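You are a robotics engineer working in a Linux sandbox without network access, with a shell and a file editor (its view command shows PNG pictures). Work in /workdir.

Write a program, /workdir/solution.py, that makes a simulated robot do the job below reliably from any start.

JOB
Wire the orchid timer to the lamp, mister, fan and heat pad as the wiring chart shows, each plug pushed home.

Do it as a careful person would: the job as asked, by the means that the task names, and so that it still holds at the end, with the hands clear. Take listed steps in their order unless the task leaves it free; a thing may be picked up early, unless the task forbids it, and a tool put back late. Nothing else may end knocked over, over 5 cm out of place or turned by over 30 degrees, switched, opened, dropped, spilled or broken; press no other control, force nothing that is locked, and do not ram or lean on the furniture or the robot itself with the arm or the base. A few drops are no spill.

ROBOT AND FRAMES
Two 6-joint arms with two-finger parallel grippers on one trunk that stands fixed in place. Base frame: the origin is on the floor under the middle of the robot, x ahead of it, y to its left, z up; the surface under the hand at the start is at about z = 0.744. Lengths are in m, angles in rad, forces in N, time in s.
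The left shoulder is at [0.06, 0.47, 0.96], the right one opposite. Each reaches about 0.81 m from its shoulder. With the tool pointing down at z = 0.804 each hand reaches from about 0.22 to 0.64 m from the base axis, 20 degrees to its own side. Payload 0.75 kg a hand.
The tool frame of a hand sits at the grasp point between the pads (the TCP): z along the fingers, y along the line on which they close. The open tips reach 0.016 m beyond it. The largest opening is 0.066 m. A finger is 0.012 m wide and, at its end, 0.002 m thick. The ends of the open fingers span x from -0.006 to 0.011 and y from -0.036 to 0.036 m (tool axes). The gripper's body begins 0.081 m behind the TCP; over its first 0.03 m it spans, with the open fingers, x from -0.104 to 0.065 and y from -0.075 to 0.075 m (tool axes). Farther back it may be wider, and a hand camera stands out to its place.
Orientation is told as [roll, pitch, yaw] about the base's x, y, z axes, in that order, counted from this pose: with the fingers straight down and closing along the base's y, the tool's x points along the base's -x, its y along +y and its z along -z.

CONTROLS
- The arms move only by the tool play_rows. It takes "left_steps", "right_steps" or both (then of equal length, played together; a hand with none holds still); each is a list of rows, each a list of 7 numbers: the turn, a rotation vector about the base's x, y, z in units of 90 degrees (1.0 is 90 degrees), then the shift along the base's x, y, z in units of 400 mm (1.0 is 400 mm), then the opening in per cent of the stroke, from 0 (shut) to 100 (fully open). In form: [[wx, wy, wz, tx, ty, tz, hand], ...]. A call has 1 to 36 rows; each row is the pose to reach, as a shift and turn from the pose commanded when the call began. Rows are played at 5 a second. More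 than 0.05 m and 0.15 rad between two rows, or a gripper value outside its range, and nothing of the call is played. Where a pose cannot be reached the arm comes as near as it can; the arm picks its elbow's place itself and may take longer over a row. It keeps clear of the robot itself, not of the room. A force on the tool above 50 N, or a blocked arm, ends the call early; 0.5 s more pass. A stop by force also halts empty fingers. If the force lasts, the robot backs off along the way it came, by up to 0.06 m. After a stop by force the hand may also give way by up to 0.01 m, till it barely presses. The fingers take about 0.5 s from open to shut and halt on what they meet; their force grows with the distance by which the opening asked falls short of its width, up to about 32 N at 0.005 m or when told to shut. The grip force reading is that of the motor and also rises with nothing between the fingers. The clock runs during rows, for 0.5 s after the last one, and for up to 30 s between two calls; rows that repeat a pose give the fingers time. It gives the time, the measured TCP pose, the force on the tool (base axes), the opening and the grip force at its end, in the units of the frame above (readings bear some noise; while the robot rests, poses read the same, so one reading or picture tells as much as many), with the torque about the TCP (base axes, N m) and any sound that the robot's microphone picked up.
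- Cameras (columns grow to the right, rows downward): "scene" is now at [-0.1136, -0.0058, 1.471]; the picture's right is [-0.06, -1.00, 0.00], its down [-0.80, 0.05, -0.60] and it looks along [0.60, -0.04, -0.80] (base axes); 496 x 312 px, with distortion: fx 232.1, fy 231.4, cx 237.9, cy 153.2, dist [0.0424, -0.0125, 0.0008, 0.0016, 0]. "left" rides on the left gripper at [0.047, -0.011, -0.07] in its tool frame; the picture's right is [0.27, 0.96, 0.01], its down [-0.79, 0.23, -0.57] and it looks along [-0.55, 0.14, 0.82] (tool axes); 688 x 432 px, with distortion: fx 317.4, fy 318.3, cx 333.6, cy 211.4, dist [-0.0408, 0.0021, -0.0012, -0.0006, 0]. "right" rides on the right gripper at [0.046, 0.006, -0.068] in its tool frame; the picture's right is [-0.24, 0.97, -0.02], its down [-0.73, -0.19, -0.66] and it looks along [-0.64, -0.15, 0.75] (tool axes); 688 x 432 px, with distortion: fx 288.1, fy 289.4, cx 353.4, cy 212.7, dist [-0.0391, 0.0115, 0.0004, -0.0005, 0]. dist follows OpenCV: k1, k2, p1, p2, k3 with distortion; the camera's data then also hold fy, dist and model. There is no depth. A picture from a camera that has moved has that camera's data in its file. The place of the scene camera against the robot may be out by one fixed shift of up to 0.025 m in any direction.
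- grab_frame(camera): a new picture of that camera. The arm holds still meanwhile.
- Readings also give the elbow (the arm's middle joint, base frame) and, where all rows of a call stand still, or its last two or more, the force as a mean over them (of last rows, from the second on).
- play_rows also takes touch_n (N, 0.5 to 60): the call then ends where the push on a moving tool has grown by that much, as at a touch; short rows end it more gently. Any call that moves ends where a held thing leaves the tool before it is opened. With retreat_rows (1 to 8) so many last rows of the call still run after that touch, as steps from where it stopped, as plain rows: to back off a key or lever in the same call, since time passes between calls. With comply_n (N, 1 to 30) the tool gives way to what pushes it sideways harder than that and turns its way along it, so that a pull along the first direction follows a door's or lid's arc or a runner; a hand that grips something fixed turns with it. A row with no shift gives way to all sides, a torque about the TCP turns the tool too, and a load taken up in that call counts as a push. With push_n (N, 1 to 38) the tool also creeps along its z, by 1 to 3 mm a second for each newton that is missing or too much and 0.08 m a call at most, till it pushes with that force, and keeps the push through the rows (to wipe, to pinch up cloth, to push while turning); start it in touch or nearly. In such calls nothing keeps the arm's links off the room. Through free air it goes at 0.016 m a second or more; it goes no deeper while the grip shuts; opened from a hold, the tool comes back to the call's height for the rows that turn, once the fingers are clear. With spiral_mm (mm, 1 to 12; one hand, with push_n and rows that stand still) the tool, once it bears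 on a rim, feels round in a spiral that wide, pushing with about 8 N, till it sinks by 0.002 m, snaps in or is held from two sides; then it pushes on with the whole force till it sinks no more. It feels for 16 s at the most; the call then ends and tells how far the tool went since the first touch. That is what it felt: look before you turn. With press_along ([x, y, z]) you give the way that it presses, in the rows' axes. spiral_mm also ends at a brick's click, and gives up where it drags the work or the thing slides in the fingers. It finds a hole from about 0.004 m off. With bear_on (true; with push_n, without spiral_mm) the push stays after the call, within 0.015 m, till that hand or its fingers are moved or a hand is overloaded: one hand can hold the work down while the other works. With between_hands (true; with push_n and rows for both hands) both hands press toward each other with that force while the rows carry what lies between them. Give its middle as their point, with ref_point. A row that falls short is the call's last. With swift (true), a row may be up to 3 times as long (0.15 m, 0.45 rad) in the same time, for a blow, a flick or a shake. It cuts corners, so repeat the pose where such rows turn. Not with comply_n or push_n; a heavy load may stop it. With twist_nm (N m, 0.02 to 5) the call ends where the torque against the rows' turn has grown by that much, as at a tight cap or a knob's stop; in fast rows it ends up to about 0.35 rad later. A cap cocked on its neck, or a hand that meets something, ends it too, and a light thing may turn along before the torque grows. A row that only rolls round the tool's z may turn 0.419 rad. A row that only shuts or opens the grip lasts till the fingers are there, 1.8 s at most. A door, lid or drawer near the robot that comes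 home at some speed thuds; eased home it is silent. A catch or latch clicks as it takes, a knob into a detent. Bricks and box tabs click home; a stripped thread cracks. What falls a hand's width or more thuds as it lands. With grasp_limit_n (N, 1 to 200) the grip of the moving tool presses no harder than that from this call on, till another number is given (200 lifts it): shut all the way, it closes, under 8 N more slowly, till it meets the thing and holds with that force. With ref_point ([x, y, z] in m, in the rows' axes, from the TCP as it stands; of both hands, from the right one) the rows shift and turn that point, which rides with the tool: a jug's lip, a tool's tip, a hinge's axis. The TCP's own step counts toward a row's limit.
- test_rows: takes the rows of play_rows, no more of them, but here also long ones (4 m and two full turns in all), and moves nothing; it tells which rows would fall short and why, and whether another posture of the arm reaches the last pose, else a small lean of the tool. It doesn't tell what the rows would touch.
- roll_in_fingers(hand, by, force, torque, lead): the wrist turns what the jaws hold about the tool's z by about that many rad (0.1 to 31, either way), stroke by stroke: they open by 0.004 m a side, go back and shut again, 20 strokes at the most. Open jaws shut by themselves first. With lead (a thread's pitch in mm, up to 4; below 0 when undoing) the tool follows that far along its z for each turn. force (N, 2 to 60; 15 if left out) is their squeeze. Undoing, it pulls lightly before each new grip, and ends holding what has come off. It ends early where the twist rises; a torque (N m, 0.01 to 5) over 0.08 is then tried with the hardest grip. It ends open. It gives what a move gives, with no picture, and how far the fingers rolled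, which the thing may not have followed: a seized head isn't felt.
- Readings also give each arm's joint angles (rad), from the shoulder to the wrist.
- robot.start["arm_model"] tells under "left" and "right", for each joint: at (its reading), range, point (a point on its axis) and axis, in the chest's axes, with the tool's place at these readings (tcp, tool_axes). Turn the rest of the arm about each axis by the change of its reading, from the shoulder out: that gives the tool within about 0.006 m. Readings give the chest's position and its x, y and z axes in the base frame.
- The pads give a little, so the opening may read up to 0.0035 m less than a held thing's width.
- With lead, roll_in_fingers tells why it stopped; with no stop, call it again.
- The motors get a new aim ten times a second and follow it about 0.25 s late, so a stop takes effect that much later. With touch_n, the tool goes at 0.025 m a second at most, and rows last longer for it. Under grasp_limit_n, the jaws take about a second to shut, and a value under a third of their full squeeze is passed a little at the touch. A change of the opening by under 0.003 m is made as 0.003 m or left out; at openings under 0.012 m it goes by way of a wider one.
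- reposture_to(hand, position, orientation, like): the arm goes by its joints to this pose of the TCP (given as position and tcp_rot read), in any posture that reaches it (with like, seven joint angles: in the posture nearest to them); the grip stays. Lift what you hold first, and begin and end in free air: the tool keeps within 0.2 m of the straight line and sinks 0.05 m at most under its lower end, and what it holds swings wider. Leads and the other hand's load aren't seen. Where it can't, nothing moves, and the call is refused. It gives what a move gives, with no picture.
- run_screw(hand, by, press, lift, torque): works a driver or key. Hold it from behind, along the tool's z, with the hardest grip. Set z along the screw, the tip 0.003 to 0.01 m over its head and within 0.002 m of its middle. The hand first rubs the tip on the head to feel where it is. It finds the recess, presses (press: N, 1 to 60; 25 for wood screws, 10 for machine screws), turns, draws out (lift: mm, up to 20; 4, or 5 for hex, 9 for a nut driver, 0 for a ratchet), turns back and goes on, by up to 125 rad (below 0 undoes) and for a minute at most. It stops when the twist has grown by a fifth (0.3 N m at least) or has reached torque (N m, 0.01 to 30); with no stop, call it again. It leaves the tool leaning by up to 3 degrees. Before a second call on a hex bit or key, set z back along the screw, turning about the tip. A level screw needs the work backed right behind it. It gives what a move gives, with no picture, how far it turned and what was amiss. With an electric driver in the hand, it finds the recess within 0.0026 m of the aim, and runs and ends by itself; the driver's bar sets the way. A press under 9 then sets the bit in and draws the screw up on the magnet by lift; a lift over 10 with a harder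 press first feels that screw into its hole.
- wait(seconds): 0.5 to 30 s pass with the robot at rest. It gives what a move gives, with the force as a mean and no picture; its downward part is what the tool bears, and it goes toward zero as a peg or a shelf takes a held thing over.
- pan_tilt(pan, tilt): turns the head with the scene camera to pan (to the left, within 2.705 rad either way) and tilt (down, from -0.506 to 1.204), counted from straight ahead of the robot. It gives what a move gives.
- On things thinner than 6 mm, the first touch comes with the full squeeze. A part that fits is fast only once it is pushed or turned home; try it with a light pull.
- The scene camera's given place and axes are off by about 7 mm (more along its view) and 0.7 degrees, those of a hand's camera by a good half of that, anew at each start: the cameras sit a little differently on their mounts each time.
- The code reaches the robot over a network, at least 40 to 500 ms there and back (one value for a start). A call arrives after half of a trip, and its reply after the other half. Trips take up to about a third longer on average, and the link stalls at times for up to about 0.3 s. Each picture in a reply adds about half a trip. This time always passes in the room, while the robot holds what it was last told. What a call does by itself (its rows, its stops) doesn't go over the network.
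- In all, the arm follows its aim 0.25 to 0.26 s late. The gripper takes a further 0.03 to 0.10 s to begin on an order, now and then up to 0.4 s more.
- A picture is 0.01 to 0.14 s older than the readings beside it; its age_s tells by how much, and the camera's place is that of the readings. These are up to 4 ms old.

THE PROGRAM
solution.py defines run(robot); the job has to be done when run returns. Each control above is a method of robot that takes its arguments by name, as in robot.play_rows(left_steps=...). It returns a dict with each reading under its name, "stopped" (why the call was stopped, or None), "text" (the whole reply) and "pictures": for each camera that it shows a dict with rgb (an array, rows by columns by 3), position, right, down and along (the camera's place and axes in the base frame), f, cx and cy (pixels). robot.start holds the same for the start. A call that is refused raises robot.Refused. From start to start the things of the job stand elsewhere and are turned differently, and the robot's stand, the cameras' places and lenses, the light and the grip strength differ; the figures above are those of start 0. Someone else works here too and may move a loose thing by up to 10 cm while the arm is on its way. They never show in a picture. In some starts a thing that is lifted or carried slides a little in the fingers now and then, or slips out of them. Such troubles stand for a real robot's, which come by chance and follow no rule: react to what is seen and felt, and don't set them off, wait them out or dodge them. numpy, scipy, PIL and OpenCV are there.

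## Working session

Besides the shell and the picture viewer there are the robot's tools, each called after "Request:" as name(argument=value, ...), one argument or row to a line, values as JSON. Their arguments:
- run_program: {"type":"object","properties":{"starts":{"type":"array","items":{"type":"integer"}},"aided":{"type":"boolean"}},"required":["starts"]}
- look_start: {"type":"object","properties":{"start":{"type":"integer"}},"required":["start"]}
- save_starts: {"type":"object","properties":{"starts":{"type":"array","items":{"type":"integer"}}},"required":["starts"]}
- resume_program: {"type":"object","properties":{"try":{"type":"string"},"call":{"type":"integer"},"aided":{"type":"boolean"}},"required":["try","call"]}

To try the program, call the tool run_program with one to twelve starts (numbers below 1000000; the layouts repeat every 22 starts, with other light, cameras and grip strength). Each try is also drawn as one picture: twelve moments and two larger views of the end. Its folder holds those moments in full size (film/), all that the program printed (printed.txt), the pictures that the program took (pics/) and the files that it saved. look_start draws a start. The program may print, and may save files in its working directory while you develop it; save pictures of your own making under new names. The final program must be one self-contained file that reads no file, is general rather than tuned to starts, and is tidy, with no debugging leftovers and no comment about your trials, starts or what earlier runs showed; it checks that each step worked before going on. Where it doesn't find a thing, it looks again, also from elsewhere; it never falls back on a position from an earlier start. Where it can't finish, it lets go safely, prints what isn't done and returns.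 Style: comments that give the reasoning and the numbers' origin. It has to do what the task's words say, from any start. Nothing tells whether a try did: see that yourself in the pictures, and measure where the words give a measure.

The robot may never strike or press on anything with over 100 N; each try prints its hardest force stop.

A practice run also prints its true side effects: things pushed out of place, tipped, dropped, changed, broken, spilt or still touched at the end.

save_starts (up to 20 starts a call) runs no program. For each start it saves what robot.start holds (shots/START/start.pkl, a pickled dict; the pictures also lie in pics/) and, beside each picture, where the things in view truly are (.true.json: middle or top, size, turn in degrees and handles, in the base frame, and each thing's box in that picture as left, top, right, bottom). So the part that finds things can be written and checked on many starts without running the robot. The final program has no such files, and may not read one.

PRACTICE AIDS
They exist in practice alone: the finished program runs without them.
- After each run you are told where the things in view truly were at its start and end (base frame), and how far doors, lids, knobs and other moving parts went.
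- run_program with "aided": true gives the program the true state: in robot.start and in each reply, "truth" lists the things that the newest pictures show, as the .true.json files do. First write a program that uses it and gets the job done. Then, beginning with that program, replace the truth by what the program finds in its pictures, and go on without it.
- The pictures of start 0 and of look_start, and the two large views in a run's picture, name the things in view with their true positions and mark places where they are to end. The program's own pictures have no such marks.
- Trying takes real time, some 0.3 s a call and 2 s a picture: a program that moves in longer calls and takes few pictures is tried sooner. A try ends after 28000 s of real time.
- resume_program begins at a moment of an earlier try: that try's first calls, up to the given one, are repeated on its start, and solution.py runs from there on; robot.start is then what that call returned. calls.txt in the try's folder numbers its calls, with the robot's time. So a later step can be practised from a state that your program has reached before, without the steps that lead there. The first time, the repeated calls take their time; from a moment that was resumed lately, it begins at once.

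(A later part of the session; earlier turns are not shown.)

```bash
cd /workdir && wc -l src/*.py && cat src/g_job.py
```

```text
  122 src/a_base.py
  282 src/b_arm.py
  220 src/c_board.py
   56 src/c_chart.py
  331 src/d_leads.py
  106 src/e_close.py
  265 src/f_plan.py
  378 src/g_job.py
 1760 total


# ---------------------------------------------------------------- a held plug at its port

class Plugging:
    """Works a held plug into a port, or out of it. Places are those of the pin's tip,
    counted from the port's mouth along the board's axes."""

    def __init__(self, arm, hold, board, port, lean):
        self.arm, self.hold, self.board, self.lean = arm, hold, board, lean
        self.mouth = board.to_base(board.ports[port])
        self.tip = np.array([PIN_TIP * board.scale, 0, 0])
        self.steer = np.zeros(3)  # the sideways force that keeps the pin on its line
        self.snapped = False

    def tool_pose(self, *place):
        return self.hold.tool_pose(self.mouth + self.board.axes @ (place - self.tip), self.board.axes @ turn(X, -self.lean))

    def pin(self):
        return (self.arm.point(self.hold.point(self.tip)) - self.mouth) @ self.board.axes

    def play(self, aim, rows):
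        """Goes over to a new aim, listening for the plug. Tells whether the arm got through."""
        reply = self.arm.play(np.linspace(self.arm.aim, aim, rows + 1)[1:])
        self.snapped |= "snap" in reply["text"] or "click" in reply["text"]
        return not reply["stopped"]

    def press(self, force, line, advance=0.002):
        """Presses along the port's axis, with the pin on this line. Aiming deeper would not do:
        the joints differ so in stiffness that the force would point far off the axis. So each
        joint is led by just what its share of the force takes."""
        arm, point = self.arm, self.hold.point(self.tip)
        self.steer[1:] = np.clip(self.steer[1:] + (line - self.pin()[1:]) * [300, 500], -4, 4)
        aim = arm.aim_for(arm.joints, arm.joints_for(*self.tool_pose(self.pin()[X] + advance, *line)))
        # An arm that trails its aim by 0.08 m counts as blocked. Short of that, the force
        # is turned toward the line from the shoulder, along which the arm is stiff.
        forces = self.steer + force * grid([1], -arm.side * np.arange(0, 0.8, 0.02), [0])
        aims = aim + np.array([arm.bend(point, self.board.axes @ each) for each in forces])
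        through = self.play(aims[np.maximum(length(arm.pose(aims)[0] - arm.pose()[0]), 0.07).argmin()], 2)
        note("push", arm=arm.name, force=force, tip=self.pin(), felt=arm.force @ self.board.axes, lag=arm.aim - arm.joints, steer=self.steer.copy(), offset=line)  #DEV
        return through

    def ease(self):
        self.play(self.arm.joints + self.arm.lead(self.arm.joints, 0), 5)
        note("ease", tip=self.pin(), felt=self.arm.force @ self.board.axes)  #DEV

    def find_mouth(self):
        """Brings the pin up lightly and, if it bears on the housing, feels round
        in a spiral till it sinks in. Returns the line on which it did, or None."""
        self.arm.settle(*self.tool_pose(-0.003, 0, 0), 0.002)
        for count in range(22):
            line = 0.0007 * np.sqrt(max(count - 4, 0)) * np.array([np.cos(2.4 * count), np.sin(2.4 * count)])
            self.press(min(count, 5), line)
            if self.pin()[X] > 0.002:
                return line
        return None

    def push_home(self):
        """Pushes harder and harder till the plug snaps in, which takes some 20 N. It stops
        short of the arm's force limit, and where the plug is seen to slip in the fingers."""
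        line = self.find_mouth()
        for force in range(7, 41, 3) if line is not None else ():
            if (self.snapped or length(self.pin()[1:]) > 0.005 or self.pin()[X] > 0.015
                    or length(self.arm.force) > 46 or not self.press(force, line)):
                break
        if not self.snapped: note("in", call=self.arm.look().call)  #DEV
        self.ease()

    def back_out(self):
        """Pulls harder and harder till the pin is free; in small steps, as the arm springs back when it is."""
        for force in range(0, 30, 2):
            if self.pin()[X] < 0.001 or not self.press(-force, self.pin()[1:], -0.002):
                break
        self.arm.move(*self.tool_pose(min(self.pin()[X], -0.015), 0, 0), 0.05)


# ---------------------------------------------------------------- the job

class Job:
    def __init__(self, robot):
        self.robot = robot
        self.arms = [Arm(robot, name) for name in ("left", "right")]
        self.board = self.wiring = self.views = None
        self.plugs = []  # as last seen, or as last left
        self.wired = []  # the plugs of finished leads, as they were when finished
        self.snapped = {}  # the ports in which a plug was heard to snap home, with its lean

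    # Getting about.

    def solids(self):
        platform = grid([PLATFORM_EDGE], np.arange(-0.6, 0.6, 0.01), [0.84])
        return np.vstack([platform, board_solids(self.board)]) if self.board else platform

    def travel(self, arm, goal, speed=0.16):
        """Takes an arm to these joints, with a detour toward the robot if the straight
        way passes close to something. The other arm makes way first."""
        for other in self.arms:
            if other is not arm and goal is not arm.rest:
                self.park(other)
        solids = self.solids()

        def clearances(way):
            path = np.vstack([arm.path(a, b, 0.15) for a, b in zip([arm.joints] + way, way)])
            return hand_clearance(*arm.pose(path), arm.opening, solids)

        way, direct = [goal], clearances([goal])
        enough = min(0.02, direct[0] - 0.002, direct[-1] - 0.002)
        if direct.min() < enough:
            position, axes = arm.forward((arm.joints + goal) / 2)
            detours = arm.inverse(position + grid([0, -0.05, -0.1, -0.15], [0], [0, 0.04]), axes)
            way = max([way] + [[detour, goal] for detour in detours[comfortable(detours)]],
                      key=lambda way: min(clearances(way).min(), enough))
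            note("detour", room=clearances(way).min(), direct=direct.min(), enough=enough)  #DEV
        for posture in way:
            arm.go(posture, speed)

    def park(self, arm):
        if abs(arm.joints - arm.rest).max() > 0.1:
            self.travel(arm, arm.rest)
        if arm.adrift:
            arm.anchor()

    def look_from(self, arm, joints):
        arm.opening = FULL_OPENING
        if arm.adrift:
            self.park(arm)
        self.travel(arm, joints)
        return arm.look()

    # Finding things.

    def scene_views(self):
        """Pictures from the head: as it stands, and then turned this way and that."""
        for pose in (None, (0.0, 0.8), (0.25, 0.95), (-0.25, 0.95), (0.0, 0.6)):
            if pose:
                self.robot.pan_tilt(pan=pose[0], tilt=pose[1])
            yield Picture(self.robot.grab_frame(camera="scene")["pictures"]["scene"])

    def calibrate(self, rough):
        """Calibrates both arms on the ports of a board that is roughly known. Tells whether that worked."""
        calibration = Calibration(rough, self.arms)
        self.board = rough
        for arm in self.arms:
            pictures, used = [], 0
            while used < 8:
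                views = calibration.telling_views(arm, [picture.joints for picture in pictures], 3)
                if not views or len(pictures) >= 18:
                    self.park(arm)
                    return False
                pictures += [self.look_from(arm, joints) for joints in views]
                arm.find_fingers(pictures)
                used = calibration.fit(arm, pictures)
                self.board = calibration.board
        return True

    def chart_views(self, scene):
        yield scene
        for arm in self.arms:
            yield self.look_from(arm, chart_view(arm, self.board))
            self.park(arm)
        yield from self.scene_views()

    def get_bearings(self):
        for arm in self.arms:
            self.park(arm)
        for scene in self.scene_views():
            rough = find_board(scene)
            if rough and self.calibrate(rough):
                break
        else:
            raise Trouble("the timer and its ports were not found")
        self.wiring = next(filter(None, (read_chart(picture, self.board) for picture in self.chart_views(scene))), None)
        if not self.wiring:
            raise Trouble("the wiring chart could not be read")
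        self.views = survey_views(self.arms, self.board)
        note("cal", board=self.board.values, arms=[(a.errors, a.camera_shift, a.glare, a.black) for a in self.arms], wiring=self.wiring)  #DEV

    def look_at(self, plug, arms, holds):
        """A picture of a plug from a little above and aside of where one of
        these arms would have one of these holds on it. Returns the arm as well."""
        views, solids = [], self.solids()
        for arm, hold in itertools.product(arms, holds):
            position, axes = hold.tool_pose(plug.centre, plug.axes)
            places = position + 0.02 * UP + grid([0, 0.015, 0.03], [-0.045, -0.025, 0, 0.025, 0.045], [-0.045]) @ axes.T
            joints = arm.joints_for(places, axes)
            ends = arm.would_see(joints[:, None], plug.to_base(grid([TAIL, 0, PIN_TIP], [0], [0])))
            merit = (10 * comfortable(joints) + 300 * np.minimum(hand_clearance(places, axes, FULL_OPENING, solids), 0.012)
                     + np.minimum(sample(arm.free_view, ends).min(1) / 30, 1) + 20 * abs(plug.to_plug(places)[:, Y]))
            views += [(value + 0.2 * np.random.random(), arm, posture) for value, posture in zip(merit, joints)]
        _, arm, joints = max(views, key=lambda view: view[0])
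        return arm, self.look_from(arm, joints)

    def gap(self, plug):
        """How far a plug in its port is seen to stand out; infinite if there is none."""
        arm, picture = self.look_at(plug_in(self.board, plug.port), self.arms, map(hold_at, TILTS[6::3]))
        pose, share = fit_plug(arm, [picture], Pose(plug.centre, plug.axes),
                               np.diag([0.004, 0.0005, 0.0005, 0.2, 0.08, 0.05]), self.board.scale)
        note("home", arm=arm.name, port=plug.port, call=picture.call, gap=-plug.to_plug(pose.centre)[X], share=share, centre=pose.centre, axes=pose.axes)  #DEV
        return -plug.to_plug(pose.centre)[X] if share > 0.45 else np.inf

    def survey(self, thorough):
        """Looks the table over. Ports that do not look as they were left get a close look; in a
        thorough survey all filled ones do. Returns the survey and the plugs that are in but not home."""
        # The arm that is already out looks first.
        order = sorted(self.views, key=lambda view: -abs(view[0].joints - view[0].rest).max())
        survey = Survey(self.board, [(arm, self.look_from(arm, joints)) for arm, joints in order])
        seated = []
        for port in range(len(PORTS)):
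            plug = plug_in(self.board, port, self.snapped.get(port, 0.0))
            filled = port in self.snapped
            if (filled and thorough) or survey.shows(plug) != filled:
                gap = self.gap(plug)
                filled = gap < np.inf
                # The close look is good to about 2 mm.
                if gap > 0.004:
                    self.snapped.pop(port, None)
            seated += [plug] * filled
        # A lead that was surely wired right stays in mind, even if one survey makes something else of it.
        self.wired = [plug for plug in self.plugs + self.wired if plug.certainty > SURE
                      and {plug.port, plug.mate.port} in map(set, self.wiring) and {plug.port, plug.mate.port} <= set(self.snapped)]
        survey.pair_up(seated, self.plugs + self.wired)
        self.plugs = survey.plugs
        note("survey", views=[(a.name, p.call) for (a, _), p in zip(order, survey.pictures)], plugs=[(p.centre, p.heading, p.port, self.plugs.index(p.mate), p.certainty, p.cable, p.doubt, p.lean, p.sight) for p in self.plugs])  #DEV
        return survey, [plug for plug in seated if plug.port not in self.snapped]

    # Handling a plug.

    def locate(self, arm, plug, pictures):
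        """Takes a plug's pose from close pictures. Its cable may hold it nose down, or another one prop it up."""
        spread = np.diag([0.003, 0.003, 0, 0.2, 0.25, 0.12])
        spread[Z, :3] = 0.006 * plug.sight @ plug.axes
        pose, share = fit_plug(arm, pictures, Pose(plug.centre, plug.axes), spread, self.board.scale)
        note("fit", arm=arm.name, centre=pose.centre, axes=pose.axes, share=share, calls=[p.call for p in pictures])  #DEV
        if share < 0.45:
            raise Trouble("a plug was not where it had been seen")
        plug.centre, (plug.heading, plug.pitch) = pose.centre, pose.angles()

    def pick(self, arm, plug, hold, pictures):
        """Takes a plug, closing in on it by sight. Returns the hold that it got."""
        position, axes = hold.tool_pose(plug.centre, plug.axes)
        if abs(arm.joints_for(position, axes) - arm.joints).max() > 0.6:
            self.travel(arm, arm.joints_for(position + 0.05 * UP, axes))
        arm.opening = NARROW
        for height in (0.018, 0.002):
            arm.settle(*hold.tool_pose(plug.centre + height * UP, plug.axes), 0.0015)
            pictures.append(arm.look())
            self.locate(arm, plug, pictures)
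        arm.move(*hold.tool_pose(plug.centre - 0.001 * UP, plug.axes))
        arm.grip(0)
        if not 0.009 < arm.width < 0.0145:
            raise Trouble("the fingers did not close on the plug alone")
        hold = Pose(plug.centre, plug.axes).in_tool(*arm.pose())
        # The pads have centred the plug and squared it up.
        along = hold.axes[:, X] * [1, 0, 1] / length(hold.axes[::2, X])
        across = [0, np.sign(hold.axes[Y, Y]), 0]
        note("hold", arm=arm.name, centre=hold.centre, axes=hold.axes, width=arm.width)  #DEV
        return Pose(hold.centre * [1, 0, 1], np.array([along, across, np.cross(along, across)]).T)

    def pinch(self, arm, place, hold):
        """Takes a cable, with the finger tips pressed lightly on the table."""
        position, axes = hold.tool_pose(place.centre, place.axes)
        arm.opening = NARROW
        self.travel(arm, arm.joints_for(position + 0.05 * UP, axes))
        arm.settle(position + 0.012 * UP, axes, 0.002)
        arm.move(position - 0.003 * UP, axes, 0.06)
        arm.grip(0)
        note("pinch", arm=arm.name, width=arm.width, call=arm.look().call)  #DEV
        if not 0.001 < arm.width < 0.009:
            raise Trouble("the fingers did not close on the cable alone")
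        return hold

    def rise(self, arm):
        position, axes = arm.pose()
        arm.move(position + 0.025 * (UP - axes[:, Z]), axes, 0.1)

    def check_hold(self, arm, hold):
        """The hold as the hand's camera shows it. Between the pads a plug can slide and pitch."""
        picture = arm.look()
        pose, share = fit_plug(arm, [picture], hold.in_base(*arm.pose(picture.joints)),
                               np.diag([0.003, 0.0003, 0.002, 0.005, 0.12, 0.005]), self.board.scale)
        seen = pose.in_tool(*arm.pose(picture.joints))  #DEV
        note("check", arm=arm.name, call=picture.call, before=(hold.centre, hold.axes), centre=seen.centre, axes=seen.axes, share=share)  #DEV
        if share < 0.45 or arm.width < 0.009:
            raise Trouble("a plug slipped in the fingers")
        return pose.in_tool(*arm.pose(picture.joints))

    def lay_down(self, step):
        position, axes = step.hold.tool_pose(step.spot.centre, step.spot.axes)
        self.travel(step.arm, step.arm.joints_for(position + 0.045 * UP, axes), 0.12)
        step.arm.move(position + 0.002 * UP, axes, 0.06)
        step.plug.centre, step.plug.heading = step.spot.centre, step.spot.heading

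    def seat(self, planner, step, hold):
        arm, plug = step.arm, step.plug
        for _ in range(3):
            plugging = Plugging(arm, hold, self.board, step.port, planner.lean_for(arm, hold, step.port))
            self.travel(arm, arm.joints_for(*plugging.tool_pose(-0.03, 0, 0.025)), 0.12)
            arm.settle(*plugging.tool_pose(-0.012, 0, 0), 0.002)
            note("front", arm=arm.name, port=step.port, tilt=np.arctan2(hold.axes[Z, X], -hold.axes[X, X]), lean=plugging.lean)  #DEV
            before = plugging.pin()
            hold = plugging.hold = self.check_hold(arm, hold)
            if length(plugging.pin() - before) < 0.003:
                break
        plugging.push_home()
        if not plugging.snapped:
            plugging.back_out()
            raise Trouble("a plug did not snap home")
        self.snapped[step.port] = plugging.lean
        plug.centre, plug.heading, plug.port = plug_in(self.board, step.port).centre, self.board.heading, step.port

    def carry_out(self, planner, step):
        """Whatever happens, it ends with the plug set down and the fingers clear of it."""
        arm, plug, pictures = step.arm, step.plug, []
        if step.grasp is plug:
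            pictures.append(self.look_at(plug, [arm], [step.hold])[1])
            self.locate(arm, plug, pictures)
            step = planner.amended(step)
        print(LOG[0], arm.name[0], step.port if step.direct else "pull" if plug.port is not None else "shift" if step.grasp is plug else "drag", end="; ")  #DEV
        note("step", arm=arm.name, port=step.port, direct=step.direct, plug=(plug.centre, plug.heading, plug.port), grasp=step.grasp.centre, spot=(step.spot.centre, step.spot.heading), cost=step.cost)  #DEV
        try:
            hold = self.pick(arm, plug, step.hold, pictures) if step.grasp is plug else self.pinch(arm, step.grasp, step.hold)
            if plug.port is not None:
                self.snapped.pop(plug.port, None)
                Plugging(arm, hold, self.board, plug.port, plug.lean).back_out()
                plug.port = None
            try:
                self.rise(arm)
                if step.direct:
                    self.seat(planner, step, hold)
            finally:
                if plug.port is None and arm.width > 0.001:
                    self.lay_down(step)
        finally:
            if arm.opening == 0:
                arm.grip(NARROW)
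            if arm.opening == NARROW:
                self.rise(arm)

    def work(self):
        """Looks, does one step, and looks again, until all plugs are seen to be home and rightly paired."""
        self.get_bearings()
        stalls, most = 0, -1
        while stalls < 12:
            stalls, most = (0, len(self.snapped)) if len(self.snapped) > most else (stalls + 0.5, most)
            if stalls > 1:
                self.views = survey_views(self.arms, self.board)
            try:
                survey, faulty = self.survey(thorough=stalls >= 2 or len(self.snapped) == len(PORTS))
                planner = Planner(survey, self.arms, self.solids(), self.wiring, stalls)
                faulty += planner.miswired()
                if len(self.snapped) == len(PORTS) and not faulty:
                    return
                self.carry_out(planner, planner.next_step(faulty))
            except Trouble as trouble:
                stalls += 0.5
                print(f"Looking again: {trouble}.")
                note("trouble", text=str(trouble))  #DEV
        raise Trouble("over a dozen steps in a row got no further")

    def withdraw(self):
        """Takes both hands clear, with a second try for an arm that is stopped on its way."""
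        for arm in 2 * self.arms:
            try:
                self.park(arm)
            except Trouble as trouble:
                print(f"Not yet clear: {trouble}.")


def run(robot):
    job = Job(robot)
    try:
        job.work()
        print("All eight plugs are home, as the chart shows.")
    except Trouble as trouble:
        undone = [name for port, name in enumerate(PORT_NAMES) if port not in job.snapped]
        print(f"Not finished: {trouble}. Still without a plug that is home: {', '.join(undone) or 'no port, but the pairing is in doubt'}.")
    finally:
        job.withdraw()
```

```bash
cd /workdir && cat src/f_plan.py
```

```text
# ---------------------------------------------------------------- what to do next

TILTS = np.arange(-10, 36, 2.5) * DEG
LEANS = np.arange(-35, 36, 5) * DEG
NARROW = 0.021  # the opening that takes a plug with 4 mm to spare on each side

# The arm takes the plug with this hold, at the grasp (the plug itself or a place on its cable), and pushes
# it into the port if the step is direct. If not, or if that fails, it lays the plug down at the spot.
Step = collections.namedtuple("Step", "cost arm plug hold grasp spot port direct", defaults=[None] * 7)


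def hold_at(tilt, backward=False):
    """The hold on a plug that is taken off the table with the finger tips just touching it.
    The pads then bear a little behind the body's middle, which leaves its front free."""
    axes = np.swapaxes(hand_axes(np.pi * backward, tilt), -1, -2)
    pad, down = np.array([0, 0, 0.0105]), -axes[..., Z]
    lowest = np.max(down @ (np.array([[0.011, 0, 0.016], [-0.0015, 0, 0.016]]) - pad).T, -1)
    return Pose(pad + (lowest - BODY[Z])[..., None] * down, axes)


def strain(arm, position, axes):
    """A cost for working at these poses: 0 if easy, infinite if the arm cannot get there and away again."""
    joints = arm.joints_for(position, axes)
    cost = (np.maximum((joints[..., 2] - 1.0) / -0.2, 0) ** 2 + np.maximum((joints[..., 4] - 0.5) / -0.15, 0) ** 2
            + np.maximum((abs(joints[..., 3]) - 1.2) / 0.6, 0) ** 2)
    away = [arm.joints_for(position + 0.05 * way, axes) for way in (UP, -axes[..., Z])]
    return np.where(comfortable(np.array(away + [joints])).all(0), cost, np.inf)


def crowding(clearance, least, ample):
    """A cost that rises from 0 at ample clearance to 2 at the least that will do, and is infinite below."""
    return np.where(clearance < least, np.inf, 2 * np.maximum((ample - clearance) / (ample - least), 0) ** 2)


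def twists(plug, places):
    """Whether a plug would be carried over its own lead on the way to these places, which leaves a twist in it."""
    own = np.vstack([plug.cable[15:], plug.mate.to_base(grid([-0.01, 0, 0.01], [0], [0]))])
    return cKDTree(own[:, :2]).query(np.linspace(plug.centre, places, 40)[..., :2])[0].min(0) < 0.007


def cheapest(steps):
    return min(steps, key=lambda step: step.cost, default=Step(np.inf))


class Planner:
    """Chooses the next step from a survey. The longer the job has stalled, the
    more it puts up with, and the more chance has a say, so that it tries something else."""

    def __init__(self, survey, arms, solids, wiring, stalls):
        self.board, self.plugs, self.arms, self.stalls = survey.board, survey.plugs, arms, stalls
        self.partner = dict(wiring + [pair[::-1] for pair in wiring])
        self.seated = {plug.port: plug for plug in self.plugs if plug.port is not None}
        self.free = frozenset(self.partner) - set(self.seated)
        self.loose = [plug for plug in self.plugs if plug.port is None]
        self.table = self.board.origin[Z] - PORT_HEIGHT
        box = grid(np.linspace(-0.03, 0.012, 8), [-0.007, 0.007], [-0.007, 0.007])
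        self.solids = {port: plug.to_base(box) for port, plug in self.seated.items()}
        self.solids["room"] = np.vstack([solids, survey.clutter, survey.clutter + 0.015 * UP])

    def whim(self, *shape):
        return 3 * max(self.stalls - 1, 0) * np.random.random(shape)

    # What a pose of the hand costs.

    def litter(self, but, stretch):
        """The ground plan of the loose plugs and the cables, but for one plug and a stretch of its cable.
        The sides of the fingers would brush these aside; only their tips must not come down on them."""
        outline = np.vstack([grid(np.linspace(-1, 1, 6), [-1, 1], [0]) * (BODY - 0.002), grid([-0.018, 0.019], [0], [0])])
        points = [plug.to_base(outline) for plug in self.loose if plug is not but] + [np.delete(but.cable, stretch, 0)]
        points += [plug.cable[:len(plug.cable) // 2 + 1] for plug in self.plugs if but not in (plug, plug.mate)]
        return np.vstack(points) * [1, 1, 0] + (self.table + 0.004) * UP

    def cost_at(self, arm, position, axes, port=None):
        solids = np.vstack([points for name, points in self.solids.items() if name != port])
        near = solids[length(solids - position.reshape(-1, 3)[0]) < 0.25]
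        lowest = position[..., Z] + np.min(axes[..., Z, :] @ BODY_CORNERS.T, -1)
        return strain(arm, position, axes) + crowding(
            np.minimum(hand_clearance(position, axes, NARROW, near), lowest - self.table - 0.005), 0.001, 0.008)

    def table_costs(self, arm, holds, thing, litter):
        """The cost of each of these holds on something that lies on the table."""
        position, axes = holds.tool_pose(thing.centre, thing.axes)
        least = -0.002 * max(self.stalls - 2, 0)
        return self.cost_at(arm, position, axes) + crowding(hand_clearance(position, axes, NARROW, litter), least, 0.004)

    def lean_costs(self, arm, holds, port):
        """The cost of each lean of the hand, with these holds on a plug that sits in the port."""
        position, axes = holds.tool_pose(plug_in(self.board, port).centre, self.board.axes @ turn(X, -LEANS))
        return self.cost_at(arm, position, axes, port) + (LEANS / 0.5) ** 2

    @functools.lru_cache(16)
    def port_costs(self, arm, port):
        """The cost of each tilt and lean of the hand at the port."""
        # The waist is the softest joint, so the push should have little lever about it.
        lever = self.board.to_board(arm.shoulder)[Y] - PORTS[port, Y]
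        return self.lean_costs(arm, hold_at(TILTS[:, None]), port) + (lever / 0.4) ** 4 + ((TILTS[:, None] - 0.38) / 0.25) ** 2

    def lean_for(self, arm, hold, port):
        costs = self.lean_costs(arm, hold, port)
        if costs.min() == np.inf:
            raise Trouble("a plug sat too badly in the fingers to reach its port")
        return LEANS[costs.argmin()]

    # The kinds of step.

    @functools.lru_cache(32)
    def picking_costs(self, arm, plug, alone):
        """The cost of each tilt of the hand at a loose plug, or what it would be with the other leads gone."""
        return self.table_costs(arm, hold_at(TILTS), plug, np.zeros((0, 3)) if alone else self.litter(plug, slice(4)))

    def seating(self, plug, port, arms=None, alone=False):
        """The best way to take a loose plug straight to a port."""
        steps = []
        for arm in (arms or self.arms) if plug.doubt < np.inf else ():
            at_port = self.port_costs(arm, port).min(1)
            # The hold may come out a little different, so the next tilts should do as well.
            costs = (self.picking_costs(arm, plug, alone) + self.whim(len(TILTS))
                     + at_port + 3 * np.isinf(ndimage.maximum_filter(at_port, 3)))
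            steps.append(Step(costs.min(), arm, plug, hold_at(TILTS[costs.argmin()]), plug, plug, port, True))
        return cheapest(steps)

    def takings(self, plug, arms):
        """All ways to get hold of a plug. Where the fingers cannot get at a loose one, its cable will do."""
        if plug.port is not None:
            return [Step(min(cost, 1000), arm, plug, hold_at(tilt), plug) for arm in arms
                    for tilt, cost in zip(TILTS, np.min(self.port_costs(arm, plug.port) + 50 * abs(LEANS - plug.lean), 1))]
        grasps = [(plug.doubt / 2 + self.whim(), plug, slice(4))]
        for index in range(3, len(plug.cable) // 2 - 1, 2):
            along = plug.cable[index - 1] - plug.cable[index + 1]
            grasp = Plug([*plug.cable[index, :2], self.table + BODY[Z]], np.arctan2(along[Y], along[X]))
            aloft = max(plug.cable[index, Z] - grasp.centre[Z], 0)
            grasps.append((6 + 0.3 * index + 300 * aloft + self.whim(), grasp, slice(max(index - 6, 0), index + 7)))
        tilts = TILTS[:14:3]
        return [Step(extra + cost + 3 * backward + abs(tilt - 0.15), arm, plug, hold_at(tilt, backward), grasp)
                for (extra, grasp, stretch), arm, backward in itertools.product(grasps, arms, (False, True))
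                for tilt, cost in zip(tilts, self.table_costs(arm, hold_at(tilts, backward), grasp, self.litter(plug, stretch)))]

    def shifting(self, plug, port, arms=None):
        """The best way to lay a plug on a free spot, pointing at the board, from which it can go to the port."""
        litter = self.litter(plug, slice(50))
        spans = np.arange(-0.22, -0.07, 0.02), np.arange(-0.32, 0.33, 0.02), [BODY[Z] - PORT_HEIGHT], np.linspace(-0.8, 0.8, 5)
        options = grid(*spans)
        centres, headings = self.board.to_base(options[:, :3]), self.board.heading + options[:, 3]
        axes, way = turn(Z, headings), length(centres - plug.centre)
        room = cKDTree(np.vstack([litter, *self.solids.values()])[:, :2]).query(centres[:, :2])[0]
        distance = length(options[:, :3] - PORTS[port])
        costs = (150 * np.maximum(0.045 - room, 0) + 5 * distance + abs(options[:, 3])
                 + 100 * np.maximum(0.06 - way, 0) + 10 * way + 3 * twists(plug, centres) + self.whim(len(way))
                 + sum(self.harm(centres, other, other != self.partner[port]) for other in self.free - {port}) / 5)
        # The way on to the port is reckoned for all spots by the arms' reach, and for the best ones also by the room there.
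        tool_poses = hold_at(TILTS).tool_pose(centres[:, None], axes[:, None])
        reach_costs = np.min([strain(arm, *tool_poses) + self.port_costs(arm, port).min(1) for arm in self.arms], (0, 2))
        # Its cable will shift the plug by a centimetre or two and turn it by up to 60 degrees, so the spots nearby count too.
        bounded = np.minimum(reach_costs / 2, 20 + 50 * distance).reshape(*map(len, spans))
        costs += ndimage.uniform_filter(bounded, (3, 3, 1, 9)).ravel()

        @functools.cache
        def onward(index):
            spot = Plug(centres[index], headings[index])
            cost = np.min([self.table_costs(arm, hold_at(TILTS), spot, litter) + self.port_costs(arm, port).min(1) for arm in self.arms])
            return min(cost - min(reach_costs[index], 20), 20) / 2

        best = Step(np.inf)
        for step in sorted(self.takings(plug, arms or self.arms), key=lambda step: step.cost)[:25]:
            reach = length(step.grasp.centre - plug.centre)
            places = centres - reach * axes[..., X]
            # Drawn by its cable, a plug trails behind the hand and points back to where it lay.
            trail = (plug.centre - places) / length(plug.centre - places)[:, None]
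            totals = step.cost + costs + strain(step.arm, *step.hold.tool_pose(places, axes)) + 100 * reach * length(trail - axes[..., X])
            if plug.mate.port is not None:
                totals[length(places - plug.mate.centre) > CABLE_LENGTH - 0.08 - reach] = np.inf
            for index in totals.argsort()[:100]:
                if totals[index] < best.cost:
                    cost = totals[index] + onward(index) + self.cost_at(step.arm, *step.hold.tool_pose(places[index], axes[index]))
                    best = cheapest([best, step._replace(cost=cost, spot=Plug(places[index], headings[index]), port=port)])
        return best

    def amended(self, step):
        """The step for the same arm, now that the plug's pose is known from close by."""
        self.picking_costs.cache_clear()
        new = self.seating(step.plug, step.port, [step.arm]) if step.direct else Step(np.inf)
        new = new if new.cost < np.inf else self.shifting(step.plug, step.port, [step.arm])
        if new.cost == np.inf:
            raise Trouble("a plug lay so that the hand could not take it")
        return new

    # The choice.

    def miswired(self):
        """Seated plugs that are known to share a lead, or a line of the chart, with the wrong one."""
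        return [plug for port, plug in self.seated.items() if plug.certainty > max(10 - 3 * self.stalls, 2) and plug.mate.port != self.partner[port]
                and (plug.mate.port is not None or self.partner[port] in self.seated)]

    def harm(self, centres, port, last):
        """What it costs if plugs still lie at these places when the port is filled. Right under it they could
        hardly be seen or taken. If it is the last of its line, the lead settles on about half an ellipse; a plug
        under that is hard to take, and one within it would lift the loop when it is taken out."""
        places, sides = self.board.to_board(centres)[..., :2], PORTS[[port, self.partner[port]], Y]
        half_axes = np.array([np.sqrt((0.94 * CABLE_LENGTH) ** 2 - min(np.ptp(sides), 0.35) ** 2), np.ptp(sides)]) / 2
        near, within = (length((places - [-0.035, sides.mean()]) / (half_axes + margin)) < 1 for margin in (0.025, -0.025))
        return 12 * (length((places - PORTS[port, :2]) / [0.115, 0.042]) < 1) + last * (6 * near - 3 * within)

    def effort(self, plug, port, alone=True):
        """What it takes to get a plug to a port, with a stop on the way if need be."""
        # With its ends the wrong way round, the cable would be left with a loop in it.
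        along = np.diff(plug.cable, axis=0)
        winding = (wrap(np.diff(np.arctan2(along[:, Y], along[:, X]))).sum()
                   + wrap(plug.heading - self.board.heading) - wrap(plug.mate.heading - self.board.heading))
        return (min(self.seating(plug, port, alone=alone).cost, 14) + 15 * length(self.board.to_board(plug.centre) - PORTS[port])
                + 12 * ((winding > 0) != (port < self.partner[port])))

    def plans(self):
        """For each (plug, port) that could be done next, the best order of the rest of the job; the best plan first."""
        pairs = list(itertools.product(self.loose, self.free))
        effort = {pair: self.effort(*pair) for pair in pairs}
        # A plug that has to be drawn into the open anyway should be drawn early, while few cables are about.
        stuck = {plug: all(self.picking_costs(arm, plug, True).min() == np.inf for arm in self.arms) for plug in self.loose}
        harm = {(plug, port, last): self.harm(plug.centre, port, last) + 2 * stuck[plug] for plug, port in pairs for last in (False, True)}
        twist = {(plug, port): 20 * twists(plug, plug_in(self.board, port).to_base([-0.03, 0, 0])) for plug, port in pairs}
        # One lead should be finished before the next is begun, all the more if they could be mixed up.
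        juggling = 5 if all(plug.certainty > SURE for plug in self.loose) else 10

        @functools.cache
        def options(loose, free, owed):
            """Owed are the second ends of the leads that are begun."""
            fresh = [(plug, port) for plug, port in pairs
                     if len(owed) < 2 + (self.stalls > 2) and {plug, plug.mate} <= loose and {port, self.partner[port]} <= free]
            found = []
            for plug, port in [*owed, *fresh]:
                last = (plug, port) in owed
                then_owed = owed - {(plug, port)} if last else owed | {(plug.mate, self.partner[port])}
                cost, rest = next(iter(options(loose - {plug}, free - {port}, then_owed)), (0, []))
                cost += (effort[plug, port] + sum(harm[other, port, last] for other in loose - {plug})
                         + (0 if last else twist[plug, port] + juggling * len(owed)))
                found.append((cost, [(plug, port)] + rest))
            return sorted(found, key=lambda option: option[0])

        def rank(option):
            cost, ((plug, port), *_) = option
            return cost - effort[plug, port] + self.effort(plug, port, False) + min(plug.doubt, 5) + 2 * self.whim()

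        owed = frozenset((plug, port) for plug, port in pairs if plug.mate.port == self.partner[port])
        self.ranked = sorted((round(rank(o), 1) for o in options(frozenset(self.loose), self.free, owed)))  #DEV
        return [plan for _, plan in sorted(options(frozenset(self.loose), self.free, owed), key=rank)]

    def steps(self, faulty):
        """Steps that would help, the most wanted first. Some may be impossible."""
        # Of faulty plugs, those of the units come out first; at the timer there is less room.
        for plug in sorted(faulty, key=lambda plug: plug.port in TIMER_PORTS):
            yield self.shifting(plug, plug.port)
        for (plug, port), *rest in self.plans():
            for other, its_port in rest:
                if self.harm(other.centre, port, False) and self.stalls < 4:
                    yield self.shifting(other, its_port)
            if self.stalls < 3 or np.random.random() < 0.7:
                yield self.seating(plug, port)
            yield self.shifting(plug, port)

    def next_step(self, faulty):
        for step in self.steps(faulty):
            if step.cost < np.inf:
                return step
        raise Trouble("no plug that is still to go in was found within reach")
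```

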